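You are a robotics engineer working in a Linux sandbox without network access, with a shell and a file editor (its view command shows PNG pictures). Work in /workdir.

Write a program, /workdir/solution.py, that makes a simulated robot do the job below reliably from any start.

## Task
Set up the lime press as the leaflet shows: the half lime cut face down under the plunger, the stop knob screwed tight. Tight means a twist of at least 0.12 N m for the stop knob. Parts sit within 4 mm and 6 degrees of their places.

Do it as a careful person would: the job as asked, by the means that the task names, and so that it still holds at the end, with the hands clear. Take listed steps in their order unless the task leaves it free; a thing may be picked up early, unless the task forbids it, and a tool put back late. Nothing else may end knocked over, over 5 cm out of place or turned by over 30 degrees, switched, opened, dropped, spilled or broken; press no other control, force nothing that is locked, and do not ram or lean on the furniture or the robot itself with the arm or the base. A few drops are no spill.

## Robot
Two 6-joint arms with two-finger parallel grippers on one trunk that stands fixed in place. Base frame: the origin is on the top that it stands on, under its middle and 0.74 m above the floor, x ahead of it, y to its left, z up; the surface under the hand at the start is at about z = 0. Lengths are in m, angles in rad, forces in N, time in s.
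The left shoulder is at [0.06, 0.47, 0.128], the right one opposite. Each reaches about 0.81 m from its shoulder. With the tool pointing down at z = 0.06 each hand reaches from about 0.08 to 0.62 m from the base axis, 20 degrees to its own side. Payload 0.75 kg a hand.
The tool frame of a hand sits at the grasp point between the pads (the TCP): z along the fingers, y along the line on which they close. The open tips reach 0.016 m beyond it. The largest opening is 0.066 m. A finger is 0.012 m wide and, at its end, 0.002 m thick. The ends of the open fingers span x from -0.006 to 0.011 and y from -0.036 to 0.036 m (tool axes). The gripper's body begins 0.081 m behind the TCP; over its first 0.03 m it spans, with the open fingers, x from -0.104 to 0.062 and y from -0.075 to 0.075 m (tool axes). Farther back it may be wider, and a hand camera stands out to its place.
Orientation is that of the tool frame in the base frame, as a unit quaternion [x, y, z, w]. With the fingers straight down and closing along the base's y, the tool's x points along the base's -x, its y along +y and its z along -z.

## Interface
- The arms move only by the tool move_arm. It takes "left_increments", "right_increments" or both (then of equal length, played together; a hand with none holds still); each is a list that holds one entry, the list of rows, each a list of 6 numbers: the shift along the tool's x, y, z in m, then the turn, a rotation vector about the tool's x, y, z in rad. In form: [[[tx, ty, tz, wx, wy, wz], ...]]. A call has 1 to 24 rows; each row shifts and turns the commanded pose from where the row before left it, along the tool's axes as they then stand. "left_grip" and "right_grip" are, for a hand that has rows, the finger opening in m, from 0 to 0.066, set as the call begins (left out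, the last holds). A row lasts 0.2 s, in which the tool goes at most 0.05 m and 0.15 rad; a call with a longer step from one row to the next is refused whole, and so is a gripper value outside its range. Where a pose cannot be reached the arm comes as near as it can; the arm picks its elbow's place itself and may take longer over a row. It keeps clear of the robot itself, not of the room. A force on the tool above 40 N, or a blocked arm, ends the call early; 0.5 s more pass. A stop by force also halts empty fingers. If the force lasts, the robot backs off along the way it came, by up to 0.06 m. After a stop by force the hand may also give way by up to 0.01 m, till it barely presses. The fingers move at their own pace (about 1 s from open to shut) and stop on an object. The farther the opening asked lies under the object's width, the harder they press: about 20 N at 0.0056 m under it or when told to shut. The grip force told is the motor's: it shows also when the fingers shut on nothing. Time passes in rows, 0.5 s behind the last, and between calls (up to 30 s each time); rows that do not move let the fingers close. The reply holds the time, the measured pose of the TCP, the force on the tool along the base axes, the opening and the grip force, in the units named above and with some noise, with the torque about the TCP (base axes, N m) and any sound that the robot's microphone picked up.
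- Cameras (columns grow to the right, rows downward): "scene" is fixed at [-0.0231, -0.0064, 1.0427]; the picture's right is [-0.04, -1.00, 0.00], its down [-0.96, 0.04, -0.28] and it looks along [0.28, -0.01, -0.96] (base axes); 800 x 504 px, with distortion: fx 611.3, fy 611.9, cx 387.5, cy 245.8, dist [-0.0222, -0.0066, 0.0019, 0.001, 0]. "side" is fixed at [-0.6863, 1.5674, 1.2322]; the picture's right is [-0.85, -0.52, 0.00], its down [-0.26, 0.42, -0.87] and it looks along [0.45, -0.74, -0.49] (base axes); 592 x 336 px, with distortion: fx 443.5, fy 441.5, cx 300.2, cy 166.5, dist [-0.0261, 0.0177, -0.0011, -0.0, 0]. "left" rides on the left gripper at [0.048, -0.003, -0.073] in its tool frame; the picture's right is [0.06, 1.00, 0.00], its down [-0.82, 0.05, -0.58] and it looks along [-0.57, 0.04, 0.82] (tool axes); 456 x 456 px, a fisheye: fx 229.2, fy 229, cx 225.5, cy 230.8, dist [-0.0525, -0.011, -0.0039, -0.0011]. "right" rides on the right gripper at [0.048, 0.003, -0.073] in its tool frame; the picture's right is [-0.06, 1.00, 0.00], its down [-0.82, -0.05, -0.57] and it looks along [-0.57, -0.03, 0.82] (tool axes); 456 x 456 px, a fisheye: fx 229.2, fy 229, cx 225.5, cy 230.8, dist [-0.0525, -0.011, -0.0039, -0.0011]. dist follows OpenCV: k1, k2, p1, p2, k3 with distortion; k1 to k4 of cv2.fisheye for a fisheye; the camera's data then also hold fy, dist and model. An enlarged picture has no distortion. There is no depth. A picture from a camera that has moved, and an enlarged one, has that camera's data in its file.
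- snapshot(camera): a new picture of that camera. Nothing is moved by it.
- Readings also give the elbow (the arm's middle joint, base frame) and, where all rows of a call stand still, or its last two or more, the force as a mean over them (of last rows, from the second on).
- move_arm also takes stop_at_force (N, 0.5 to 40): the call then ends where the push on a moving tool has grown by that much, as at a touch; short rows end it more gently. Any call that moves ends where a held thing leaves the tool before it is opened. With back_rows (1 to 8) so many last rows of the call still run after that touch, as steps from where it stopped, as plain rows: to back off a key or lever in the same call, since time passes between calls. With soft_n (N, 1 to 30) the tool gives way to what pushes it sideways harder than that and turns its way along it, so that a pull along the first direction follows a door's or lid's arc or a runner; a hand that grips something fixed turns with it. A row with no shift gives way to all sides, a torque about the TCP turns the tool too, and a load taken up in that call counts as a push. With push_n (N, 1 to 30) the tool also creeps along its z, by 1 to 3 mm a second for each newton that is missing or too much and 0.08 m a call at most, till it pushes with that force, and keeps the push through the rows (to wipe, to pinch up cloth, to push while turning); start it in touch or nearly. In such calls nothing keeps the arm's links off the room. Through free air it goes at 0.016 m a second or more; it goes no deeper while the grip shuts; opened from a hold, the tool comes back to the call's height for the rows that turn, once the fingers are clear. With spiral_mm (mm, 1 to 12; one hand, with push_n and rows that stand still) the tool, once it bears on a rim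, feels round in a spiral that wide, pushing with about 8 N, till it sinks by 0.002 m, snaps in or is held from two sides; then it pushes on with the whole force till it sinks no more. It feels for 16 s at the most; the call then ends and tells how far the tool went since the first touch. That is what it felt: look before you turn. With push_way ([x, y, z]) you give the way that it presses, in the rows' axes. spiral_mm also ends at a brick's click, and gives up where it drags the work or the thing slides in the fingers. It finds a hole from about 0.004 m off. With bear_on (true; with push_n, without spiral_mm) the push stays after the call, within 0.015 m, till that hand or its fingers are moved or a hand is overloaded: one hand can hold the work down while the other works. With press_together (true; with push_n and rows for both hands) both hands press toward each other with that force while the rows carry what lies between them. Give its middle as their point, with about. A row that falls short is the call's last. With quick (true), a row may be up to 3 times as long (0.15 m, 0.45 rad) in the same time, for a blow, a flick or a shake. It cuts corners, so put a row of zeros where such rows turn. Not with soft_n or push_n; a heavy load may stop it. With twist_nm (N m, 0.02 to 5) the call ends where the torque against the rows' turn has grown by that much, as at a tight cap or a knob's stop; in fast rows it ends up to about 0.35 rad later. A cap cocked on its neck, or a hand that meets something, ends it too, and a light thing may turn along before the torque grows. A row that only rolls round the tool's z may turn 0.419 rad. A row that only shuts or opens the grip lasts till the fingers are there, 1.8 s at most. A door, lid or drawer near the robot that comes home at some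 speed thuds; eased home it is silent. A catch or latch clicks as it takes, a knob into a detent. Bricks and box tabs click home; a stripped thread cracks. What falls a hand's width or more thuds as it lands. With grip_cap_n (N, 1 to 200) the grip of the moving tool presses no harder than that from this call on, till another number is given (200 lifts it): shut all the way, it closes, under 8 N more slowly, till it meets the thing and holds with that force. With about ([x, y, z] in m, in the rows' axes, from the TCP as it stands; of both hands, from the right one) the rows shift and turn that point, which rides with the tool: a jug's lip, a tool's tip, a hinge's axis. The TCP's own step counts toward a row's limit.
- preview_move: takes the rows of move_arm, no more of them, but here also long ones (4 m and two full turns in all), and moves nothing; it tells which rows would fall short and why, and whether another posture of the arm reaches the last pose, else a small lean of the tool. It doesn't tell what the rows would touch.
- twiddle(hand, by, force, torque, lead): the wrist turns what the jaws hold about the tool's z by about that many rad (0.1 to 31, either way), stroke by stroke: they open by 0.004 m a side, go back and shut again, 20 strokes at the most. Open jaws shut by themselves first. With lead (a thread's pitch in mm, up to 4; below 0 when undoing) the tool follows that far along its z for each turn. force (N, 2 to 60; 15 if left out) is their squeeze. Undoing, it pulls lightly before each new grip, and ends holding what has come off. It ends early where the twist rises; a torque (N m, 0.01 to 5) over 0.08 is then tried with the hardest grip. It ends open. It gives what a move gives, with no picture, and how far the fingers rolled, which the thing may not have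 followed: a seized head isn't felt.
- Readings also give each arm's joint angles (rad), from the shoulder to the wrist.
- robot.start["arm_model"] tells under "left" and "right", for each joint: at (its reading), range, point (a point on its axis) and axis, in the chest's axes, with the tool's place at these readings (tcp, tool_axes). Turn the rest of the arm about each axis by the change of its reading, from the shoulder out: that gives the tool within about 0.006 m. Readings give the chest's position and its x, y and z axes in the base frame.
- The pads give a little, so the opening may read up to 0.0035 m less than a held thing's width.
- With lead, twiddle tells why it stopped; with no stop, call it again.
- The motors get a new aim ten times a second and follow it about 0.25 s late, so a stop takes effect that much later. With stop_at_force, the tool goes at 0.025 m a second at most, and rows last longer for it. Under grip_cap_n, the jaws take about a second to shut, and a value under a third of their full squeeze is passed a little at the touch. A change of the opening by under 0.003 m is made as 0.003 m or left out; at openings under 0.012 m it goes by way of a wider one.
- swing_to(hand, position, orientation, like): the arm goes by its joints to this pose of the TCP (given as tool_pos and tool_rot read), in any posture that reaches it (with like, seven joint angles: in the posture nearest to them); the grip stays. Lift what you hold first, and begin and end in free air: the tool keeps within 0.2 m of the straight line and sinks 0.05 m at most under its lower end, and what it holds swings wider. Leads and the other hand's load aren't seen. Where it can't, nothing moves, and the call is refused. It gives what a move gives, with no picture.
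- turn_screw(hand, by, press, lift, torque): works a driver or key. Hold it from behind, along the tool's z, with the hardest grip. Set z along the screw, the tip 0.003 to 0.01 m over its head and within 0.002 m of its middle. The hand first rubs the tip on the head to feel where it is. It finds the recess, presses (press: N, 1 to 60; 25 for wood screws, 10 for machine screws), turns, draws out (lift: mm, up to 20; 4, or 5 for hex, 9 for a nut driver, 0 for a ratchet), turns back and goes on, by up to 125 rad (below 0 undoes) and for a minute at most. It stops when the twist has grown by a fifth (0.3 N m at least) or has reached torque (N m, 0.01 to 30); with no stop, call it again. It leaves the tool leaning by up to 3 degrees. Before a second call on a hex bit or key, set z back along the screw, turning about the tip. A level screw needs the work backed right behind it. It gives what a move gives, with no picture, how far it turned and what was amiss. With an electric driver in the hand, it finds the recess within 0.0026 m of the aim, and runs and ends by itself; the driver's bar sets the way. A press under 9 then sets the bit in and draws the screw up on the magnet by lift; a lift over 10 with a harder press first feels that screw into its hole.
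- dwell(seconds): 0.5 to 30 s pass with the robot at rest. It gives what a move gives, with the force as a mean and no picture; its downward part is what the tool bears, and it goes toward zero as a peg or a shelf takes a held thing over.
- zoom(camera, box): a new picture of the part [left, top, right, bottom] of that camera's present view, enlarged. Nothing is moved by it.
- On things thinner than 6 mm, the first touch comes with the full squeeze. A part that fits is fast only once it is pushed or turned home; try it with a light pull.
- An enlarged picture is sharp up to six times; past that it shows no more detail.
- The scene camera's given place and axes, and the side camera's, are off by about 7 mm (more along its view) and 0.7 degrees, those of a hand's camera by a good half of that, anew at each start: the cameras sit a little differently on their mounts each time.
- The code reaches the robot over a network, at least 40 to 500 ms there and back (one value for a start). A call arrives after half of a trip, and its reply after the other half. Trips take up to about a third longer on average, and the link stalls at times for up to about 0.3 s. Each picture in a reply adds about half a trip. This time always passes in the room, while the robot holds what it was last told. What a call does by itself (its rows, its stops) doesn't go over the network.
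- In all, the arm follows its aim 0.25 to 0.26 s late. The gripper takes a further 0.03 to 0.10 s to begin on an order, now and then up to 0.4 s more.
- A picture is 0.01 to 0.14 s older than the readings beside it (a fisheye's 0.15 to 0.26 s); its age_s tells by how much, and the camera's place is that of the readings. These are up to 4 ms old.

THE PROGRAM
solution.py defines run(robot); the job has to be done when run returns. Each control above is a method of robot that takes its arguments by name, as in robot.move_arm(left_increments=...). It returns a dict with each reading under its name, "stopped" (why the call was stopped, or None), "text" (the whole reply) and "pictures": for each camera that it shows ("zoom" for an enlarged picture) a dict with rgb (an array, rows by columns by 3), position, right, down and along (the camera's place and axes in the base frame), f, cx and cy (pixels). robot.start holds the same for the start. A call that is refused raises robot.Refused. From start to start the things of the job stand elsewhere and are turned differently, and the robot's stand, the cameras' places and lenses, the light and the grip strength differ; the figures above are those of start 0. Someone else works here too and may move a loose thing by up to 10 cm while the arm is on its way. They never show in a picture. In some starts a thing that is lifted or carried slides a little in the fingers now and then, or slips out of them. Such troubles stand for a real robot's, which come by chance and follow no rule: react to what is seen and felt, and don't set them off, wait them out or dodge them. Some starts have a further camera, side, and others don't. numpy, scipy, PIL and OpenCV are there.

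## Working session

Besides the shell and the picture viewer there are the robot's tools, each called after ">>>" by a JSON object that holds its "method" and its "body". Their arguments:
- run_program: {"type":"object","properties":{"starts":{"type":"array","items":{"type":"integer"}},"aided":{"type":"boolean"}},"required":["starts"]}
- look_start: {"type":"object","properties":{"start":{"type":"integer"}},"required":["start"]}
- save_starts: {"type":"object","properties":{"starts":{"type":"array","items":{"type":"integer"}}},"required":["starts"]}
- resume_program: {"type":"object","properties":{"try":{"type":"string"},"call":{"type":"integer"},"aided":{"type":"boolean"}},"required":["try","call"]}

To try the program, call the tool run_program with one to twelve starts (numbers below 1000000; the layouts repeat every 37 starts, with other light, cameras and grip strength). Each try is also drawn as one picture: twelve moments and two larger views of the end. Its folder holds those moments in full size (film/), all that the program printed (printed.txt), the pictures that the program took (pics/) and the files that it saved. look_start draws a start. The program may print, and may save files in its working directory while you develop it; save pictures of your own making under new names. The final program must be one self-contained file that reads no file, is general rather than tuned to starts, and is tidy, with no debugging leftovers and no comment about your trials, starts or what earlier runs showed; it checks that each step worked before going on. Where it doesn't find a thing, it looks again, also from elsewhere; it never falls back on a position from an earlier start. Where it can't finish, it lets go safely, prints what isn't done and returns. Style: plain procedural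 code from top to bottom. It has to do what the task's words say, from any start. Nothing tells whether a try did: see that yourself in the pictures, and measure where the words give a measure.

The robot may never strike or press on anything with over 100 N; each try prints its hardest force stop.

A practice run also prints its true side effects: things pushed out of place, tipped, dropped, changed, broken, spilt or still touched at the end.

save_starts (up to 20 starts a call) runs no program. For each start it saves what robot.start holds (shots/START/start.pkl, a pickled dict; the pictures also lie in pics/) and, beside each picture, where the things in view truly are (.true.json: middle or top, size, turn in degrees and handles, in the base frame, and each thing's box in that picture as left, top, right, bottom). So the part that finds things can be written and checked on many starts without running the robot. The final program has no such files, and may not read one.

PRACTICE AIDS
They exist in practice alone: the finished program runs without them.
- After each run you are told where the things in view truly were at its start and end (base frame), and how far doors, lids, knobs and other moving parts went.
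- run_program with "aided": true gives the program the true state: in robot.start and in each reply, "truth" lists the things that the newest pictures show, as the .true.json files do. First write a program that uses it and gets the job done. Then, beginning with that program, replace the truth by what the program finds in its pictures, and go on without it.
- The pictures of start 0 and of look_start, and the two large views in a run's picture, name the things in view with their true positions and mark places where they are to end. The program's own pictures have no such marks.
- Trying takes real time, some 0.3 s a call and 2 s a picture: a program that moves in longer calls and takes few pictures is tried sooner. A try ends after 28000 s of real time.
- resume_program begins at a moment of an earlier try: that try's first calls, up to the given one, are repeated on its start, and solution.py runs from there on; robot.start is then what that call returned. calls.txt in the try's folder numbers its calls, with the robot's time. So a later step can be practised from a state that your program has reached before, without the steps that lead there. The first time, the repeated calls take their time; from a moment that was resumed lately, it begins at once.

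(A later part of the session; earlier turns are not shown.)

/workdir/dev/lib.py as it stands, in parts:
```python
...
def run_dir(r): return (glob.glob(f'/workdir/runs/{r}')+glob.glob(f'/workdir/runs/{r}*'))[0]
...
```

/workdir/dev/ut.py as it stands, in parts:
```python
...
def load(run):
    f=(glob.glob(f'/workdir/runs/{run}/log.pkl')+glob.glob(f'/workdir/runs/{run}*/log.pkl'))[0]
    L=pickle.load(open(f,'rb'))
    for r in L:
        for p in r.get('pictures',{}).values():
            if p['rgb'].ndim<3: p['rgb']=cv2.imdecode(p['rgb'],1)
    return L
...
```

View /workdir/runs/029_start2/film.png

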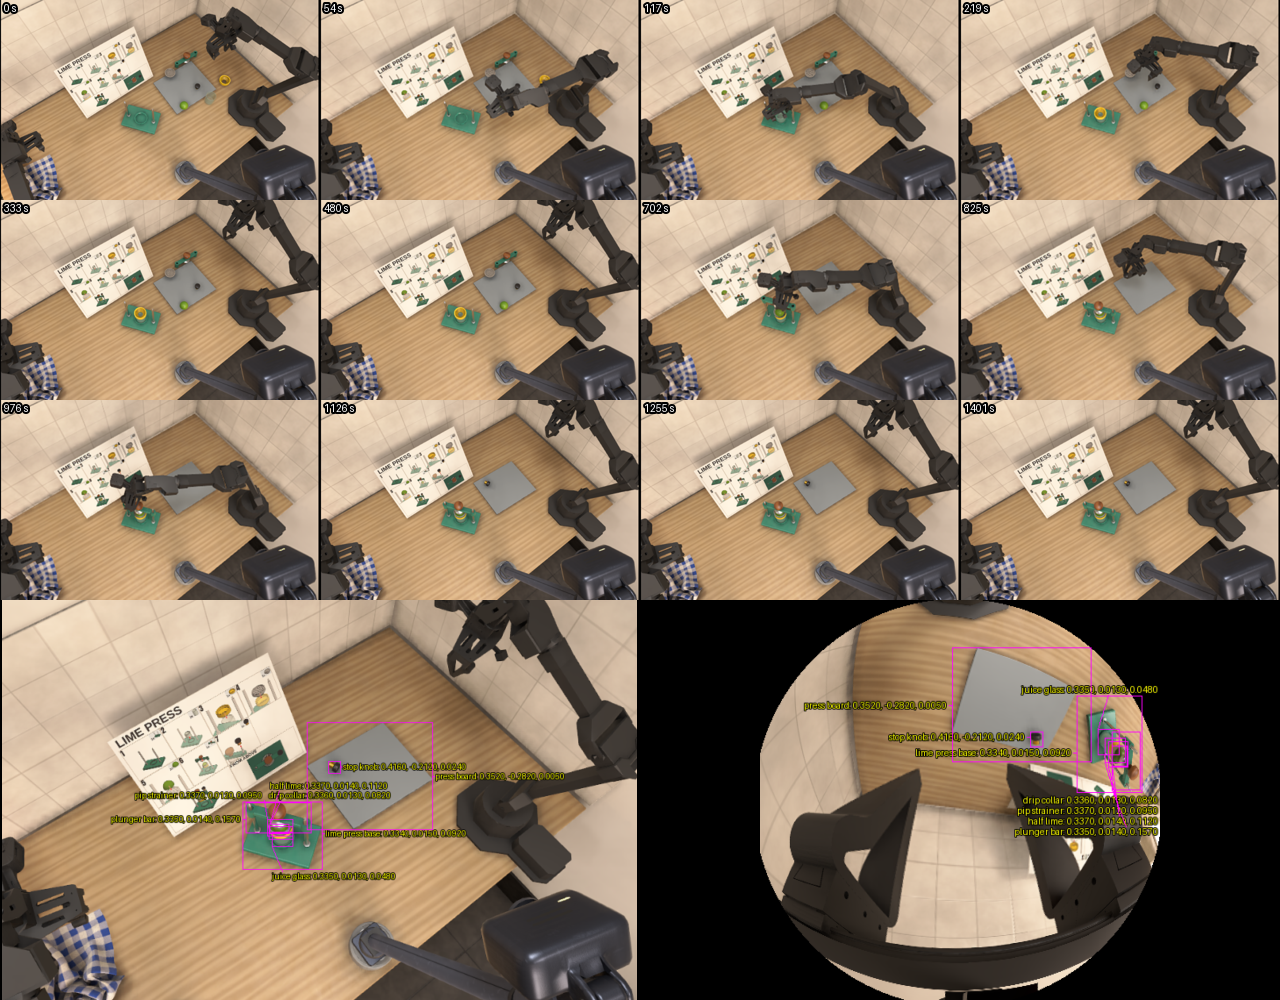

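```bash
cd /workdir/dev && ./L 029_start2 723 1200 | cut -c1-165
```

```text
 723.5 c280 let_go 
 723.5 #174 c281 fit base share 0.79 n 156 step [0.8 0. -0.2] [0.1 -0. -0. ] | vs truth [-5.2 2.2 -0.7] tilt 0.1/0.0
 723.5 #175 c281 fit bar share 0.73 n 188 step [0.6 -0.3 -0.2] [0.2 0.3 0.2] | vs truth [-5.8 2.8 0. ] tilt 0.4/0.0
 723.5 c281 see_in_place bar True 
 723.5 c281 is_seated bar True miss [0.5 -0.3 -0.1] tilt 0.4 
 723.5 c281 set_in_place bar True (9s)
 723.5 CHECKPOINT knob 281
 723.5 c281 is_seated knob False miss [-81. -384.7 -168.3] tilt 0.0 
 726.7 c282 set_fingers 48.0 -> 48.8 F 0.1 
 726.7 c282 best_grip knob cost 1.05 tilt 35 az -60 
 739.4 c284 travel True miss [-2.9 -1.1 -0.8] [-0.5 0.5 0.4] at [299.6 -322.4 126.4] F [3.9, 5.2, -1.2] 
 739.4 #177 c285 fit knob share 0.84 n 42 step [-0.5 0.7 -0.2] [-0. -0. -0.] | vs truth [-4.2 0.6 -0.3] tilt 0.0/0.0
 739.4 #178 c286 fit knob share 0.93 n 86 step [0.7 -0.2 -0.5] [-0.1 -0.2 -0. ] | vs truth [-3.6 0.4 -0.6] tilt 0.2/0.0
 739.4 c286 best_grip knob cost 1.04 tilt 35 az -66 
 745.6 c287 travel True miss [-2.7 -1.3 -0.1] [-0.3 0.5 0.1] at [299.8 -321.2 70.7] F [0.8, 1.2, 3.9] 
 745.6 #180 c288 fit knob share 0.01 n 62 step [-0.1 0.1 -0. ] [-0. 0. -0.] | vs truth [-46.9 -65.2 -0. ] tilt 0.0/0.0
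 745.6 c288 pick knob False (4s)
 745.6 c288 set_in_place knob False (4s)
 761.1 c291 travel True miss [4. 1.1 -0.3] [0.1 -0. -0.2] at [296. -431.1 380.3] F [-0.1, 1.0, -4.1] 
 762.2 c292 anchor 
 762.2 #181 c293 fit scene base share 0.71 n 222 step [2. -0.4 -0.1] [-0. -0. 0.7] | vs truth [-3.5 1.8 -0.6] tilt 0.0/0.0
 770.3 c294 travel True miss [1.7 -0.8 1.9] [0.3 -0.2 -0.2] at [329.6 -51.2 233.8] F [-5.5, -7.0, -3.6] 
 770.3 #182 c295 fit base share 0.72 n 267 step [-2.6 1.9 0. ] [0.1 0. -1.2] | vs truth [-6.1 3.5 -0.5] tilt 0.1/0.0
 777.5 c296 travel True miss [-0.4 2.7 -0.1] [-0.1 -0.1 -0. ] at [300.4 -432.7 380.1] F [5.1, 0.4, 5.3] 
 778.6 c297 anchor 
 778.6 #183 c299 fit scene knob share 0.94 n 76 step [-3.7 2.2 -3.1] [-0. -0.3 -0. ] | vs truth [-3.8 0.2 -3.1] tilt 0.3/0.0
 778.6 c299 find True 
 778.6 c299 take_stock knob True (5s)
 778.6 c299 is_seated knob False miss [-39.2 -317.8 -168.3] tilt 0.0 
 782.4 c300 set_fingers 48.0 -> 48.8 F 0.0 
 782.4 c300 best_grip knob cost 1.12 tilt 35 az -246 
 793.2 c302 travel True miss [-0.2 -1.1 1.1] [0.2 -0.1 0.2] at [343.5 -264.4 124.5] F [0.8, -1.1, 3.0] 
 793.2 #185 c303 fit knob share 0.94 n 42 step [0.4 1.7 -0. ] [0. -0. 0.] | vs truth [-4.5 3.2 -0.1] tilt 0.1/0.0
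 793.2 #186 c304 fit knob share 0.96 n 93 step [-0.2 0.3 0. ] [0.3 0. -0. ] | vs truth [-4.7 3.4 -0. ] tilt 0.3/0.0
 793.2 c304 best_grip knob cost 1.07 tilt 35 az -246 
 799.3 c305 travel True miss [1.3 -0.5 1.6] [-0.2 0. -0.6] at [342.2 -263.1 69. ] F [1.0, -0.3, 2.9] 
 799.3 #188 c306 fit knob share 0.91 n 60 step [0.3 0.1 -0.1] [0. -0. -0.] | vs truth [-4.5 3.5 -0.1] tilt 0.0/0.0
 799.3 #189 c307 fit knob share 0.87 n 136 step [-0.2 0.1 0.2] [0.3 0. -0. ] | vs truth [-4.6 3.5 0.2] tilt 0.3/0.0
 805.2 c309 settle True miss [0.3 0.3 1.8] [-0. -0.1 0. ] at [343.2 -263.7 68.8] F [1.9, -0.7, 3.7] 
 809.4 c311 settle True miss [-0. 1. 0.4] [0. -0.1 0.3] at [343.5 -264.3 35.1] F [-2.4, -1.0, 2.7] 
 813.9 c313 set_fingers 0.0 -> 26.6 F 14.0 
 816.7 #190 c315 fit knob share 0.86 n 53 step [-0.1 0.6 -0.6] [-0.3 -0.1 0. ] | vs truth [-5.3 4.6 -0.9] tilt 0.5/0.0
 816.7 c315 look_at_held True tip in part [-0.9 1.5 13.4] tilt 35.3 roll 0.0 
 816.7 #191 c316 fit knob share 0.80 n 105 step [-0.4 0.1 0.2] [0.6 0.1 -0. ] | vs truth [-5.7 4.6 -0.7] tilt 0.2/0.0
 816.7 c316 look_at_held True tip in part [-0.6 1.5 13.2] tilt 34.7 roll 0.2 
 816.7 c316 pick knob True (4s)
 833.6 c319 travel True miss [3.2 0. 4.4] [0.3 -0.2 -0.2] at [373.2 51.5 228.5] F [-6.1, -11.9, -5.0] 
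 833.6 #192 c320 fit knob share 0.84 n 50 step [-0.5 -0.8 -4.5] [-0.2 0.6 -0. ] | vs truth [-4.2 3.4 -0.6] tilt 1.0/2.0
 833.6 c320 look_at_held True tip in part [-1. 2.1 17.8] tilt 35.2 roll -0.3 
 833.6 #193 c320 fit base share 0.74 n 86 step [0.7 -0.5 -0.2] [-0. -0.1 -0. ] | vs truth [-5.2 2.7 -0.7] tilt 0.1/0.0
 833.6 #194 c320 fit lime share 0.00 n 3 step [0. 0. 0.] [0. 0. 0.] | vs truth [-5.6 3.6 0.2] tilt 0.9/0.0
 833.6 #195 c320 fit bar share 0.82 n 114 step [0.2 -0.4 -0.2] [0.1 -0. 0.2] | vs truth [-6.1 3.4 -0.1] tilt 0.4/0.0
 833.6 #196 c321 fit knob share 0.81 n 100 step [-0.6 -0.2 0.7] [0.9 0.4 -0. ] | vs truth [-5.1 3.4 0.2] tilt 1.4/2.0
 833.6 c321 look_at_held True tip in part [-1.1 2.8 17. ] tilt 34.8 roll -1.1 
 840.5 c323 settle True miss [-0.4 0.8 1.4] [-0.1 0.1 -0.1] at [377.6 51.9 225.2] F [6.0, 10.1, 1.4] 
 840.5 #197 c324 fit knob share 0.90 n 51 step [0.6 0.4 -1. ] [-0.8 0.6 -0. ] | vs truth [-4.2 4. -1.1] tilt 0.9/1.0
 840.5 c324 look_at_held True tip in part [-1. 1.8 18. ] tilt 35.8 roll -1.2 
 840.5 #198 c324 fit base share 0.75 n 82 step [0.3 0.5 0. ] [0.1 -0. 0.1] | vs truth [-5.4 3.6 -0.5] tilt 0.1/0.0
 840.5 #199 c324 fit lime share 0.00 n 2 step [0. 0. 0.] [0. 0. 0.] | vs truth [-5.6 3.5 0.2] tilt 0.9/0.0
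 840.5 #200 c324 fit bar share 0.82 n 114 step [0.4 -0.1 0.4] [-0. -0. 0.1] | vs truth [-5.9 3.6 0.4] tilt 0.3/0.0
 840.5 #201 c325 fit knob share 0.79 n 100 step [-0.6 -0.3 0.9] [0.8 -0.5 0. ] | vs truth [-5.1 4.3 -0.2] tilt 0.1/1.0
 840.5 c325 look_at_held True tip in part [-1.1 2.7 17. ] tilt 34.9 roll -1.3 
 847.1 c327 settle False miss [0.4 0. -5.2] [-0.5 0.2 -0.1] at [376.8 52.8 231.9] F [6.4, 11.4, 2.7] 
 847.1 #202 c328 fit knob share 0.92 n 52 step [0.5 0.3 -0.8] [-0.6 0.5 -0. ] | vs truth [-4.1 3.8 -1.3] tilt 0.4/0.0
 847.1 c328 look_at_held True tip in part [-1. 1.9 17.9] tilt 35.7 roll -1.3 
 847.1 #203 c328 fit base share 0.74 n 81 step [-0.1 0. -0.1] [0. -0. 0.] | vs truth [-5.7 3.3 -0.6] tilt 0.0/0.0
 847.1 #204 c328 fit lime share 0.00 n 0 step [0. 0. 0.] [0. 0. 0.] | vs truth [-5.6 3.5 0.2] tilt 0.8/0.0
 847.1 #205 c328 fit bar share 0.79 n 110 step [0.1 -0. -0.1] [0. 0. 0.] | vs truth [-6. 3.6 0. ] tilt 0.4/0.0
 847.1 #206 c329 fit knob share 0.79 n 100 step [-0.5 -0.2 0.8] [0.6 -0.5 0. ] | vs truth [-4.7 3.5 -0.4] tilt 0.4/0.0
 847.1 c329 look_at_held True tip in part [-1.1 2.6 17.1] tilt 34.9 roll -1.3 
 853.5 c331 settle False miss [-2. 0.9 -3.7] [-0.2 0.4 0.3] at [379.1 51.9 230.5] F [6.9, 12.6, 3.4] 
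 853.5 #207 c332 fit knob share 0.93 n 52 step [0.5 0.2 -0.8] [-0.6 0.5 -0. ] | vs truth [-4.7 3.9 -0.7] tilt 0.4/0.0
 853.5 c332 look_at_held True tip in part [-1. 1.9 17.9] tilt 35.7 roll -1.3 
 853.5 #208 c332 fit base share 0.74 n 84 step [-0.1 0.1 -0.1] [0. -0. 0.] | vs truth [-5.7 3.3 -0.6] tilt 0.0/0.0
 853.5 #209 c332 fit lime share 0.00 n 0 step [0. 0. 0.] [0. 0. 0.] | vs truth [-5.6 3.5 0.2] tilt 0.8/0.0
 853.5 #210 c332 fit bar share 0.80 n 110 step [-0. 0.1 0.1] [0. 0. 0.] | vs truth [-6.1 3.7 0.2] tilt 0.3/0.0
 853.5 #211 c333 fit knob share 0.79 n 100 step [-0.5 -0.2 0.8] [0.6 -0.4 0. ] | vs truth [-5.2 3.4 0.1] tilt 0.4/0.0
 853.5 c333 look_at_held True tip in part [-1.1 2.6 17.1] tilt 35.0 roll -1.3 
 860.0 c335 settle False miss [-1.4 3.1 1.4] [-0.1 -0.1 0.4] at [378.4 49.7 225.3] F [7.4, 10.8, 2.8] 
 860.0 #212 c336 fit knob share 0.90 n 51 step [0.6 0.3 -0.9] [-0.7 0.5 -0. ] | vs truth [-4.4 3.7 -1. ] tilt 0.8/0.0
 860.0 c336 look_at_held True tip in part [-1. 1.8 18. ] tilt 35.8 roll -1.3 
 860.0 #213 c336 fit base share 0.75 n 84 step [0.1 -0.1 -0. ] [0. 0. 0.] | vs truth [-5.5 3.1 -0.5] tilt 0.0/0.0
 860.0 #214 c336 fit lime share 0.00 n 3 step [0. 0. 0.] [0. 0. 0.] | vs truth [-5.5 3.5 0.2] tilt 0.8/0.0
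 860.0 #215 c336 fit bar share 0.80 n 116 step [0.1 -0.2 0.1] [-0. 0. -0.] | vs truth [-6. 3.5 0.3] tilt 0.3/0.0
 860.0 #216 c337 fit knob share 0.78 n 100 step [-0.6 -0.3 0.9] [0.7 -0.5 0. ] | vs truth [-5.2 3.3 -0.1] tilt 0.1/0.0
 860.0 c337 look_at_held True tip in part [-1.1 2.6 17.1] tilt 34.9 roll -1.3 
 866.7 c339 settle False miss [-0.5 1. -5.2] [-0.4 0.3 0.5] at [377.5 51.7 231.9] F [6.7, 11.3, 3.9] 
 866.7 #217 c340 fit knob share 0.93 n 52 step [0.5 0.2 -0.8] [-0.6 0.5 -0. ] | vs truth [-4.3 3.7 -0.2] tilt 0.3/0.0
 866.7 c340 look_at_held True tip in part [-1. 1.9 17.9] tilt 35.7 roll -1.3 
 866.7 #218 c340 fit base share 0.76 n 81 step [-0. 0.1 0. ] [0. -0. 0.] | vs truth [-5.6 3.2 -0.5] tilt 0.0/0.0
 866.7 #219 c340 fit lime share 0.00 n 1 step [0. 0. 0.] [0. 0. 0.] | vs truth [-5.5 3.5 0.2] tilt 0.8/0.0
 866.7 #220 c340 fit bar share 0.81 n 110 step [0. 0.1 0.1] [-0. 0. 0.] | vs truth [-6. 3.7 0.2] tilt 0.3/0.0
 866.7 #221 c341 fit knob share 0.79 n 100 step [-0.5 -0.2 0.8] [0.5 -0.4 0. ] | vs truth [-4.8 4.3 0.5] tilt 0.4/0.0
 866.7 c341 look_at_held True tip in part [-1.1 2.6 17.1] tilt 35.0 roll -1.3 
 866.7 c341 bring knob (8s)
 885.0 c344 travel True miss [-3. 1.5 -1.2] [0.1 1.3 0.2] at [346.5 -265.3 75.6] F [0.8, -0.2, 2.5] 
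 892.2 c347 set_fingers 37.0 -> 37.4 F 0.0 
 894.9 c348 let_go 
 894.9 c348 put_back 
 894.9 c348 set_in_place knob False (14s)
 906.5 c350 travel True miss [2.4 0.2 0.3] [-0.4 0.4 0. ] at [297.6 -430.2 379.7] F [1.8, -0.1, -2.7] 
 907.6 c351 anchor 
 907.6 #222 c352 fit scene base share 0.71 n 221 step [2.2 -1.4 -0.1] [-0. -0. 1.1] | vs truth [-3.5 1.7 -0.6] tilt 0.0/0.0
 915.8 c353 travel True miss [1.4 -0.6 3. ] [0.3 -0.1 -0.2] at [330.1 -51.5 232.7] F [-6.0, -7.6, -3.1] 
 915.8 #223 c354 fit base share 0.72 n 236 step [-3. 2.3 0.2] [0.1 -0. -1. ] | vs truth [-6.5 4. -0.3] tilt 0.1/0.0
 922.9 c355 travel True miss [2. 1.8 -0.8] [0. -0. 0.2] at [298. -431.8 380.8] F [3.9, -0.1, 4.1] 
 924.0 c356 anchor 
 924.0 #224 c358 fit scene knob share 0.95 n 76 step [-3.9 2.2 -3. ] [-0.1 -0.2 -0. ] | vs truth [-4. 0.2 -3. ] tilt 0.3/0.0
 924.0 c358 find True 
 924.0 c358 take_stock knob True (5s)
 924.0 c358 is_seated knob False miss [-38.8 -320.5 -168.3] tilt 0.0 
 927.9 c359 set_fingers 48.0 -> 47.5 F 0.1 
 927.9 c359 best_grip knob cost 1.12 tilt 35 az -246 
 938.8 c361 travel True miss [0.8 0.7 1.8] [0.5 0.1 -0.2] at [342.4 -268.2 123.8] F [0.7, -0.2, 3.2] 
 938.8 #226 c362 fit knob share 0.93 n 42 step [0.3 2.3 -0.1] [0. -0. 0.] | vs truth [-4.7 3.6 -0.1] tilt 0.0/0.0
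 938.8 #227 c363 fit knob share 0.96 n 94 step [-0.2 0.3 0. ] [0.3 0. -0. ] | vs truth [-4.9 3.8 0. ] tilt 0.3/0.0
 938.8 c363 best_grip knob cost 1.07 tilt 35 az -246 
 944.7 c364 travel True miss [-0.2 -1.3 -1.5] [-0.4 -0. -0.4] at [343.5 -263.9 72. ] F [1.0, 0.5, 4.2] 
 944.7 #229 c365 fit knob share 0.91 n 62 step [0.6 0.4 -0.1] [0. -0. -0.] | vs truth [-4.4 4. -0.1] tilt 0.0/0.0
 944.7 #230 c366 fit knob share 0.86 n 136 step [-0.1 0.1 0.2] [0.3 0.1 -0. ] | vs truth [-4.6 4.1 0.2] tilt 0.3/0.0
 944.7 c366 settle True miss [0.2 -0.9 -1.2] [-0.2 -0.1 -0.4] at [343.4 -263.9 71.8] F [1.0, 0.5, 4.2] 
 950.5 c368 settle True miss [-0.5 0.4 1. ] [-0. 0. 0.5] at [344.1 -265.1 34.6] F [0.5, -0.2, 4.1] 
 954.9 c370 set_fingers 0.0 -> 26.6 F 16.1 
 957.6 #231 c372 fit knob share 0.85 n 53 step [-0.1 0.8 0.7] [-0.3 -0.1 0. ] | vs truth [-5.4 4.6 -1.1] tilt 0.5/0.0
 957.6 c372 look_at_held True tip in part [-1. 1.6 11.6] tilt 35.3 roll -0.1 
 957.6 #232 c373 fit knob share 0.78 n 104 step [-0.3 -0.1 0.3] [0.6 0. -0. ] | vs truth [-5.7 4.4 -0.8] tilt 0.3/0.0
 957.6 c373 look_at_held True tip in part [-0.7 1.8 11.2] tilt 34.8 roll 0.2 
 957.6 c373 pick knob True (4s)
 975.8 c376 travel True miss [3.2 0.1 4.1] [0.3 -0.4 -0.2] at [371.9 53.2 226.7] F [-5.3, -11.3, -3.8] 
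 975.8 #233 c377 fit knob share 0.92 n 53 step [0.6 0.2 -0.7] [-0.4 0.5 0. ] | vs truth [-3.7 3. -0.6] tilt 1.1/1.0
 975.8 c377 look_at_held True tip in part [-0.7 1.1 12. ] tilt 35.4 roll 0.1 
 975.8 #234 c377 fit base share 0.64 n 74 step [1.2 -1.3 -0.1] [-0. -0.1 -0.1] | vs truth [-5.2 2.4 -0.6] tilt 0.1/0.0
 975.8 #235 c377 fit lime share 0.00 n 0 step [0. 0. 0.] [0. 0. 0.] | vs truth [-6.3 4. 0.2] tilt 0.8/0.0
 975.8 #236 c377 fit bar share 0.84 n 104 step [0.9 -0.9 0.1] [0. -0. 0.1] | vs truth [-6. 3.3 0.2] tilt 0.3/0.0
 975.8 #237 c378 fit knob share 0.79 n 105 step [-0.5 -0.1 0.6] [0.2 -0.5 -0. ] | vs truth [-5.2 3.8 0. ] tilt 0.6/1.0
 975.8 c378 look_at_held True tip in part [-0.6 1.7 11.4] tilt 34.9 roll 0.2 
 982.4 c380 settle True miss [-0.8 -0. 2.6] [-0.1 0.2 -0.5] at [375.9 52.9 218.4] F [8.5, 14.3, 3.7] 
 982.4 #238 c381 fit knob share 0.92 n 53 step [0.5 0.1 -0.6] [-0.3 0.4 0. ] | vs truth [-4.6 3.8 -0.8] tilt 0.2/0.0
 982.4 c381 look_at_held True tip in part [-0.6 1. 12. ] tilt 35.4 roll 0.2 
 982.4 #239 c381 fit base share 0.65 n 75 step [0.2 -0.1 -0.2] [0. -0. 0.] | vs truth [-6. 3.3 -0.7] tilt 0.0/0.0
 982.4 #240 c381 fit lime share 0.00 n 0 step [0. 0. 0.] [0. 0. 0.] | vs truth [-6.2 4. 0.2] tilt 0.8/0.0
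 982.4 #241 c381 fit bar share 0.78 n 111 step [0.1 -0. 0.1] [0. -0. -0.] | vs truth [-6.5 3.9 0.4] tilt 0.3/0.0
 982.4 #242 c382 fit knob share 0.80 n 104 step [-0.4 -0. 0.5] [0.3 -0.4 -0. ] | vs truth [-5.2 4.7 -0.2] tilt 0.2/0.0
 982.4 c382 look_at_held True tip in part [-0.6 1.6 11.5] tilt 34.9 roll 0.2 
 986.9 c383 settle True miss [0.3 -0. -0.6] [-0.1 -0.1 0.4] at [374.6 52.7 221.7] F [7.9, 15.0, 3.5] 
 986.9 #243 c384 fit knob share 0.93 n 53 step [0.5 0.1 -0.6] [-0.2 0.4 0. ] | vs truth [-3.8 4.6 -0.6] tilt 0.5/0.0
 986.9 c384 look_at_held True tip in part [-0.6 1. 12.1] tilt 35.3 roll 0.1 
 986.9 #244 c384 fit base share 0.62 n 74 step [0.1 0.1 0. ] [0. -0. -0.] | vs truth [-6. 3.4 -0.5] tilt 0.0/0.0
 986.9 #245 c384 fit lime share 0.00 n 0 step [0. 0. 0.] [0. 0. 0.] | vs truth [-6.2 4. 0.2] tilt 0.8/0.0
 986.9 #246 c384 fit bar share 0.80 n 107 step [0.1 -0. 0. ] [0. 0. 0.] | vs truth [-6.5 3.9 0.3] tilt 0.4/0.0
 986.9 #247 c385 fit knob share 0.79 n 104 step [-0.5 -0.1 0.6] [0.3 -0.4 -0. ] | vs truth [-4.5 4.5 -0.1] tilt 0.2/0.0
 986.9 c385 look_at_held True tip in part [-0.6 1.6 11.5] tilt 34.9 roll 0.2 
 986.9 c385 bring knob (5s)
 994.1 #248 c388 fit knob share 0.94 n 53 step [0.4 0.1 -0.6] [-0.5 0.7 0. ] | vs truth [-4.5 4.7 -0.2] tilt 0.2/0.0
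 994.1 c388 look_at_held True tip in part [-0.6 1. 12.1] tilt 35.7 roll 0.1 
 994.1 #249 c388 fit base share 0.46 n 76 step [0.5 0.2 0.1] [-0. -0. -0.1] | vs truth [-5.7 3.6 -0.4] tilt 0.0/0.0
 994.1 #250 c389 fit knob share 0.77 n 106 step [-0.6 -0. 0.5] [0.3 0. -0. ] | vs truth [-5.1 4.6 0.3] tilt 0.2/0.0
 994.1 c389 look_at_held True tip in part [-0.5 1.6 11.6] tilt 35.5 roll -0.1 
 994.1 c389 start_on_thread False 
1013.8 c392 travel True miss [-3.4 3. -2.1] [-0.2 0.9 0. ] at [347.8 -269.3 70.9] F [1.3, 0.3, 2.1] 
1021.3 c395 set_fingers 37.0 -> 36.5 F 0.0 
1023.8 c396 let_go 
1023.8 c396 put_back 
1023.8 c396 set_in_place knob False (11s)
1036.1 c398 travel True miss [0.4 -0.5 1.7] [-0.3 -0.2 -0.3] at [299.6 -429.5 378.3] F [0.3, 0.5, -2.7] 
1037.2 c399 anchor 
1037.2 #251 c400 fit scene base share 0.72 n 219 step [2.5 -1.6 -0.1] [-0. -0. 1.] | vs truth [-3.7 1.8 -0.6] tilt 0.0/0.0
1045.2 c401 travel True miss [1.7 -3.5 -0.5] [0.4 -0.1 -0.1] at [329.6 -48.6 236.1] F [-5.7, -7.6, -4.3] 
1045.2 #252 c402 fit base share 0.70 n 257 step [-1.7 -0.2 -0.3] [0.1 -0.1 -0.7] | vs truth [-5.5 1.4 -0.8] tilt 0.1/0.0
1052.4 c403 travel True miss [2. 1.8 3. ] [-0.1 0. -0. ] at [298. -431.8 377. ] F [4.8, 0.0, 5.1] 
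1053.5 c404 anchor 
1053.5 #253 c406 fit scene knob share 0.95 n 75 step [-2.8 2.1 -2.6] [0. -0. -0.] | vs truth [-4.8 0.1 -2.6] tilt 0.0/0.0
1053.5 c406 find True 
1053.5 c406 take_stock knob True (5s)
1053.5 c406 is_seated knob False miss [-38.3 -320.6 -168.3] tilt 0.0 
1057.6 c407 set_fingers 48.0 -> 47.5 F 0.0 
1057.6 c407 best_grip knob cost 1.12 tilt 35 az -246 
1068.3 c409 travel True miss [0.5 0. 1.7] [0.5 0.3 -0. ] at [344.1 -269.8 123.9] F [1.2, -0.6, 3.7] 
1068.3 #255 c410 fit knob share 0.93 n 42 step [0.5 2.5 -0.1] [0. -0. 0.] | vs truth [-5.2 3.6 -0.1] tilt 0.0/0.0
1068.3 #256 c411 fit knob share 0.97 n 94 step [-0.2 0.3 0. ] [0.3 0. -0. ] | vs truth [-5.4 3.8 0. ] tilt 0.3/0.0
1068.3 c411 best_grip knob cost 1.07 tilt 35 az -246 
1074.1 c412 travel True miss [-0.5 -0.4 1.5] [-0.2 -0.2 -0.3] at [345.3 -266.8 69.1] F [0.3, -0.1, 4.2] 
1074.1 #258 c413 fit knob share 0.91 n 60 step [0.3 0.1 -0.1] [0. -0. -0.] | vs truth [-5.1 3.8 -0.1] tilt 0.1/0.0
1074.1 #259 c414 fit knob share 0.85 n 138 step [-0.2 0.2 0.2] [0.3 0.1 -0. ] | vs truth [-5.3 3.8 0.2] tilt 0.3/0.0
1074.1 c414 settle True miss [-0.4 -0.3 1.4] [-0. -0.2 -0.3] at [345.3 -266.7 69.2] F [0.3, -0.1, 4.2] 
1079.6 c416 settle True miss [-0. -0.1 -0.5] [0.1 0. 0.2] at [344.9 -266.9 36.1] F [1.6, -1.1, 3.4] 
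1084.0 c418 set_fingers 0.0 -> 26.6 F 15.8 
1086.7 #260 c420 fit knob share 0.89 n 53 step [-0.1 0.7 0.1] [-0.3 -0.1 0. ] | vs truth [-5.1 4.7 -0.8] tilt 0.3/0.0
1086.7 c420 look_at_held True tip in part [-1.2 2.3 13.7] tilt 35.2 roll 0.0 
1086.7 #261 c421 fit knob share 0.79 n 102 step [-0.2 -0.1 0.3] [0.5 0.1 -0. ] | vs truth [-6.3 4.5 -0.5] tilt 0.3/0.0
1086.7 c421 look_at_held True tip in part [-1. 2.5 13.3] tilt 34.8 roll 0.2 
1086.7 c421 pick knob True (4s)
1086.7 STOPPED move_arm stopped in row 9 (right hand): the held thing left the tool
1092.5 c422 travel False miss [34.5 317.5 74.8] [-0.2 -0. -59.6] at [342.8 -266.7 158.2] F [0.1, -0.4, 0.9] 
1092.5 c422 bring knob 
1094.7 c423 set_fingers 37.0 -> 37.0 F 0.1 
1097.5 c424 let_go 
1097.5 c424 put_back 
1097.5 c424 set_in_place knob False (6s)
1098.6 c425 anchor 
1107.9 c427 travel True miss [1.1 2.1 0.8] [-0. -0.4 0.1] at [298.9 -432.1 379.2] F [0.3, 0.4, -2.9] 
1109.0 c428 anchor 
1109.0 #262 c429 fit scene base share 0.72 n 220 step [1.6 0.7 -0.1] [-0. -0. 0.8] | vs truth [-3.7 2.1 -0.6] tilt 0.0/0.0
1117.1 c430 travel True miss [-0.8 -2.4 4.8] [0.2 -0.2 -0.2] at [332.1 -49.4 230.8] F [-6.5, -8.6, -3.7] 
1117.1 #263 c431 fit base share 0.71 n 243 step [-3. 1.7 0. ] [0.1 -0. -0.9] | vs truth [-6.8 3.6 -0.5] tilt 0.1/0.0
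1124.2 c432 travel True miss [3.7 2. -2.3] [-0.1 -0.1 0.2] at [296.3 -432. 382.3] F [5.0, 1.4, 5.6] 
1125.3 c433 anchor 
1125.3 #264 c435 fit scene knob share 0.46 n 76 step [0.4 2.4 -0.2] [-5.1 1.2 -0. ] | vs truth [-7.4 3.7 -0.3] tilt 5.3/95.0
1125.3 #265 c436 fit scene knob share 0.23 n 90 step [8.1 -9.1 4.6] [7. 8.9 0. ] | vs truth [312.3 477.2 -5.7] tilt 11.3/95.0
1125.3 c436 find False 
1135.5 c438 travel True miss [2.5 -1.1 2.2] [0.3 -0. -0.2] at [375.3 -18.5 281.7] F [-8.7, -9.5, -6.3] 
1135.5 #266 c439 fit base share 0.68 n 287 step [-0.4 -0.3 -0.1] [0.1 0.1 0.4] | vs truth [-6.8 2.9 -0.6] tilt 0.1/0.0
1135.5 #267 c440 fit knob share 0.08 n 150 step [-0. 0.2 1.8] [0. -0.1 0. ] | vs truth [-36.8 269.6 167.1] tilt 0.1/95.0
1135.5 c440 see_in_place knob False 
1145.0 c442 travel True miss [-1. -2.8 1.5] [-0.4 -0.3 -0.4] at [312.4 23.1 282.4] F [5.7, 15.1, 7.0] 
1145.0 #268 c443 fit base share 0.76 n 116 step [2.2 -1.7 0.2] [-0.1 -0. -0.1] | vs truth [-4.4 1.2 -0.3] tilt 0.1/0.0
1145.0 #269 c444 fit knob share 0.26 n 150 step [-0.1 0.7 3.8] [0. -0.1 0.1] | vs truth [-35.6 269.1 169.1] tilt 0.1/95.0
1145.0 c444 see_in_place knob False 
1155.2 c446 travel True miss [0.9 1.3 -0.8] [0.3 0.2 0.4] at [299.1 -431.3 380.8] F [3.1, 1.2, 2.5] 
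1156.2 c447 anchor 
1156.2 #270 c449 fit scene knob share 0.49 n 76 step [0.2 2.6 -0.3] [-3.6 2.3 0. ] | vs truth [-7.3 3.4 -0.3] tilt 4.3/95.0
1156.2 #271 c450 fit scene knob share 0.25 n 91 step [6.5 -7.2 3.6] [6.8 8.6 0. ] | vs truth [310.6 477.1 -6.7] tilt 11.0/95.0
1162.9 c451 travel True miss [-0.7 0.3 3.2] [0.2 0.2 -0.1] at [300.9 -310. 260.3] F [-0.8, -0.4, 1.5] 
1162.9 #272 c453 fit knob share 0.36 n 84 step [1.1 1.9 0.1] [7.2 -8.3 -0. ] | vs truth [-6.9 -1.8 -0.2] tilt 11.0/95.0
1169.9 c454 travel True miss [-1. 1.8 -2.1] [0.2 -0.1 0.1] at [321.1 -280. 242. ] F [5.6, 2.2, 3.5] 
1169.9 #273 c456 fit knob share 0.35 n 103 step [2. -5.4 -0.3] [-12.3 -13.1 -0. ] | vs truth [-7.2 -2.5 -1. ] tilt 18.0/95.0
1169.9 #274 c457 fit knob share 0.35 n 86 step [-11.2 7.6 8.3] [-7.1 -13.5 -0. ] | vs truth [-74.4 219.3 -2.2] tilt 15.3/95.0
1182.8 c459 travel True miss [1.4 0.2 -0.3] [-0.1 -0.1 -0.1] at [227.9 -364.8 240.2] F [3.6, 2.3, 3.8] 
1182.8 #275 c461 fit knob share 0.68 n 67 step [-3.1 0.3 -6.1] [1.3 3.7 -0. ] | vs truth [-6.2 -2. -6.2] tilt 3.9/95.0
1182.8 c461 find True (6s)
1182.8 c461 take_stock knob True (14s)
1182.8 c461 is_seated knob False miss [26.7 -272.3 -168.3] tilt 0.0 
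1186.7 c462 set_fingers 48.0 -> 48.1 F 0.0 
1186.7 c462 best_grip knob cost 1.10 tilt 40 az -19 
1194.0 c463 travel True miss [-1.4 -1.4 1.6] [-0.4 -0.3 -0.1] at [402.9 -212.3 123.8] F [-2.8, -1.9, 1.4] 
1194.0 #277 c464 fit knob share 0.37 n 42 step [3.6 4.5 0.1] [0. -0. -0.1] | vs truth [-5.4 1.1 0.1] tilt 0.0/95.0
1194.0 c464 pick knob False 
1194.0 c464 set_in_place knob False 
```

```bash
cd /workdir/dev && cat > m1.py <<'E'
from lib import *
import sys
M=pickle.load(open(run_dir(sys.argv[1])+'/moves.pkl','rb'))
for m in M:
    if int(sys.argv[2])<=m['n']<=int(sys.argv[3]) and m['aim'] is not None:
        path=m['aim'][0]; c=m['commands']; k=1000
        print(m['n'],'rows',len(c),'want',((path[-1]-m['q0'])*k)[:5],'got',((m['q1']-m['q0'])*k)[:5],'lag0',((m['c0']-m['q0'])*k)[:3],'lag1',((c[-1]-m['q1'])*k)[:3],'trim',(m['trim']*k)[:3],'ext',((path-m['q0']).min(0)*k)[1:3],((path-m['q0']).max(0)*k)[1:3])
print(M[-1]['q1'])
E
python3 m1.py 029_start2 318 345; python3 m1.py 029_start2 98 125
```

```text
321 rows 6 want [  1.8   8.3  -4.3 -25.4  -9.2] got [  0.6  14.  -11.7 -20.8  -2.8] lag0 [ -2.5  -1.5 -30.3] lag1 [  0.1 -36.5  -3.1] trim [ -4.7  -3.  -10.5] ext [  5.7 -29.9] [11.6 -4.3]
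322 rows 6 want [ 1.3 -5.6  7.3 -4.6 -6.3] got [ -0.5 -10.4  20.9  -3.1 -17.6] lag0 [  0.1 -36.5  -3.1] lag1 [  1.9 -31.7 -16.7] trim [-3.4 -8.7 -3.1] ext [ -5.6 -18.3] [-1.3  7.3]
325 rows 6 want [  2.4   4.9 -13.5  -3.8   9.6] got [  2.   -0.  -18.1  -2.   21.8] lag0 [  1.9 -31.7 -16.7] lag1 [  2.3 -31.6  -8. ] trim [ -1.6  -8.7 -12.6] ext [  3.9 -39.1] [  8.2 -13.5]
326 rows 5 want [  0.5   5.    4.5  -1.9 -12.2] got [  0.5  -0.6  -0.5   0.1 -10.2] lag0 [  2.3 -31.6  -8. ] lag1 [  2.3 -30.9  -3. ] trim [-1.2 -8.7 -8. ] ext [  5.  -21.1] [8.2 4.5]
329 rows 5 want [ 0.1  4.1  8.1 -2.2 -4.8] got [  1.1  -0.1   8.7  -7.  -12.2] lag0 [  2.3 -30.9  -3. ] lag1 [  1.4 -32.3  -3.6] trim [-1.2 -8.7 -3. ] ext [  4.1 -17.4] [7.3 8.1]
330 rows 5 want [-0.9  4.2 -0.6  4.8  7.5] got [-3.1  1.7 -6.3 -0.   8.8] lag0 [  1.4 -32.3  -3.6] lag1 [ -2.5 -34.1   2.2] trim [-1.2 -8.7 -3.5] ext [  4.2 -26.1] [ 7.4 -0.6]
333 rows 5 want [ 2.5  1.2  8.2  4.4 -3.8] got [ 3.1 -0.1 12.4  5.  -2.6] lag0 [ -2.5 -34.1   2.2] lag1 [  1.7 -35.2  -2. ] trim [-1.2 -8.7  2.2] ext [  1.2 -17.2] [4.4 8.2]
334 rows 6 want [-0.6  1.3 -4.2 -0.7 -1.2] got [ -5.4  -8.   15.8  -0.1 -11.6] lag0 [  1.7 -35.2  -2. ] lag1 [  0.1 -27.2 -20.8] trim [-1.2 -8.7 -0.8] ext [  1.3 -29.6] [ 4.5 -4.2]
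337 rows 6 want [  4.4   9.9 -21.3  -0.2  11.9] got [  4.7   3.4 -30.8  -2.8  18.5] lag0 [  0.1 -27.2 -20.8] lag1 [  2.  -30.   -5.3] trim [ -1.2  -8.7 -14.8] ext [  6.3 -46.8] [ 13.1 -21.3]
338 rows 5 want [-0.2  6.6  9.3  2.6 -6.4] got [ 0.1 -0.4  6.9 -4.  -4.9] lag0 [  2.  -30.   -5.3] lag1 [ -1.1 -29.5  -3. ] trim [-1.2 -8.7 -5.3] ext [  6.6 -16.2] [9.8 9.3]
341 rows 58 want [-754.  -366.2 1115.1  787.    38.6] got [-755.6 -376.1 1118.5  782.5   23.1] lag0 [ -1.1 -29.5  -3. ] lag1 [-3.1  1.3 -7.1] trim [-1.2 -8.7 -3.7] ext [-528.5   52.5] [ -41.2 1115.1]
344 rows 13 want [  2.9  71.8  29.5  38.  -57.4] got [  3.6  74.2  26.8  34.2 -57.9] lag0 [-3.1  1.3 -7.1] lag1 [ 1.6 -1.1 -3.5] trim [-1.2  1.3 -6.1] ext [5.2 2.7] [71.8 29.5]
345 rows 3 want [ -0.8  11.7   8.   11.7 -14. ] got [ -1.2  10.9   8.6  11.5 -13.5] lag0 [ 1.6 -1.1 -3.5] lag1 [-4.2  0.4 -4. ] trim [-1.2 -0.4 -3.5] ext [3.9 2.7] [11.7  8. ]
[ 0.1 -0.4  1.5  0.   1.8 -0.1]
98 rows 56 want [ 653.2  227.2 -598.5 -179.2  218.6] got [ 654.2  220.8 -600.7 -174.5  219.5] lag0 [  5.1 -30.9 -12.3] lag1 [  4.1 -11.3   2.9] trim [ 1.6 -5.6  0.7] ext [-167.8 -830.8] [245.3 -17.7]
102 rows 6 want [  0.1   9.7  23.7  -4.4 -30.6] got [ -0.2   4.8  36.9  -0.1 -37. ] lag0 [  4.1 -11.3   2.9] lag1 [  5.4  -0.7 -10.3] trim [ 1.6 -5.6  2.9] ext [4.  3.3] [ 9.7 23.7]
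103 rows 6 want [  0.2   4.9 -13.2  -4.3   6.5] got [  3.3  10.4 -17.6  -9.9   8.7] lag0 [  5.4  -0.7 -10.3] lag1 [ 2.3 -6.2 -1.9] trim [ 1.9 -0.7 -6.3] ext [  1.5 -30.3] [  4.9 -13.2]
105 rows 6 want [-2.9 -5.2  4.3  5.1 -1.7] got [ -5.1  -0.3  10.8   7.  -10. ] lag0 [ 2.3 -6.2 -1.9] lag1 [  0.5 -14.8  -8.5] trim [ 1.9 -0.7 -1.9] ext [ -6.9 -12.9] [-3.5  4.3]
106 rows 7 want [ 2.1 -4.9 -6.6 -1.9  8.4] got [ 6.8 -1.9 -4.7 -7.1  6.3] lag0 [  0.5 -14.8  -8.5] lag1 [  0.7 -12.8  -8.4] trim [ 1.9 -0.7 -6.5] ext [ -6.6 -23.8] [-2.3 -6.6]
108 rows 6 want [-5.8 -3.3 -1.7  8.3  1. ] got [-8.1 -0.7 -1.  10.3 -0.7] lag0 [  0.7 -12.8  -8.4] lag1 [  0.6 -12.4  -7.2] trim [ 1.9 -0.7 -6.5] ext [ -4.9 -18.9] [-2.6 -1.7]
109 rows 6 want [ 2.2 -2.6 -0.7 -1.9  1.8] got [ 3.1 -0.6  9.4 -1.3 -3.4] lag0 [  0.6 -12.4  -7.2] lag1 [  4.5 -11.8 -16.5] trim [ 1.9 -0.7 -6.5] ext [ -4.2 -17.9] [-2.2 -0.7]
111 rows 7 want [-0.5 -3.5 -7.4 -2.   2.7] got [-1.2 -1.3 -9.3 -0.4 -1.1] lag0 [  4.5 -11.8 -16.5] lag1 [ -0.3 -11.7 -11.7] trim [  1.9  -0.7 -13.5] ext [ -5.2 -24.6] [-1.9 -7.4]
112 rows 6 want [ 0.8 -2.2  1.8 -1.5  3.9] got [ 6.3 -2.3  9.6 -3.5 -2.1] lag0 [ -0.3 -11.7 -11.7] lag1 [ -0.2  -9.4 -19.4] trim [  1.9  -0.7 -11.7] ext [ -3.9 -15.3] [-2.   1.8]
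114 rows 6 want [ -5.5   1.9 -11.5   1.9  10. ] got [ -6.9   8.8 -27.2   5.   15.7] lag0 [ -0.2  -9.4 -19.4] lag1 [-0.2 -7.7 -1.4] trim [  1.9  -0.7 -17.1] ext [ -0.  -28.7] [  1.9 -11.5]
115 rows 6 want [ 1.3 -7.  15.7 -3.1 -5.5] got [  6.3  -4.   32.3  -7.3 -15.8] lag0 [-0.2 -7.7 -1.4] lag1 [  0.4 -13.  -18. ] trim [ 1.9 -0.7 -1.4] ext [-8.6 -1.5] [-4.3 15.7]
117 rows 57 want [-655.3 -233.5  551.6  178.1 -174.5] got [-662.4 -228.4  541.6  182.3 -169.9] lag0 [  0.4 -13.  -18. ] lag1 [ 5.5 -5.7 -2.9] trim [  1.9  -0.7 -13. ] ext [-676.  -205.8] [  3.1 768.9]
120 rows 12 want [  5.9  38.3  47.1   2.2 -79.8] got [  5.2  46.6  43.5   5.  -81.8] lag0 [ 5.5 -5.7 -2.9] lag1 [ 6.1 -8.9 -2.3] trim [ 2.  -0.7 -6. ] ext [2.9 4.3] [38.3 47.1]
121 rows 2 want [  0.6   1.2  10.6  -1.  -14.1] got [  2.8   2.   11.   -2.4 -13.7] lag0 [ 6.1 -8.9 -2.3] lag1 [ 3.9 -7.3 -3.9] trim [ 2.6 -6.5 -3.4] ext [0.6 5.3] [ 1.2 10.6]
123 rows 8 want [  0.  -51.3 -46.2  -9.4  95.8] got [ -2.  -48.8 -49.4  -7.9 102.4] lag0 [ 2.3 -7.9 -5.2] lag1 [  4.3 -33.7 -14.3] trim [ 2.6 -6.5 -3.4] ext [-51.3 -46.2] [-6.9 -5. ]
124 rows 37 want [-264.6 -767.9 -156.2 -159.1  727.9] got [-278.  -778.5 -143.9 -155.8  718.4] lag0 [  4.3 -33.7 -14.3] lag1 [ 12.6 -10.1 -13.5] trim [ 2.6 -8.2 -1.2] ext [-767.9 -240.7] [-14.  -17.4]
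[ 0.1 -0.4  1.5  0.   1.8 -0.1]
```

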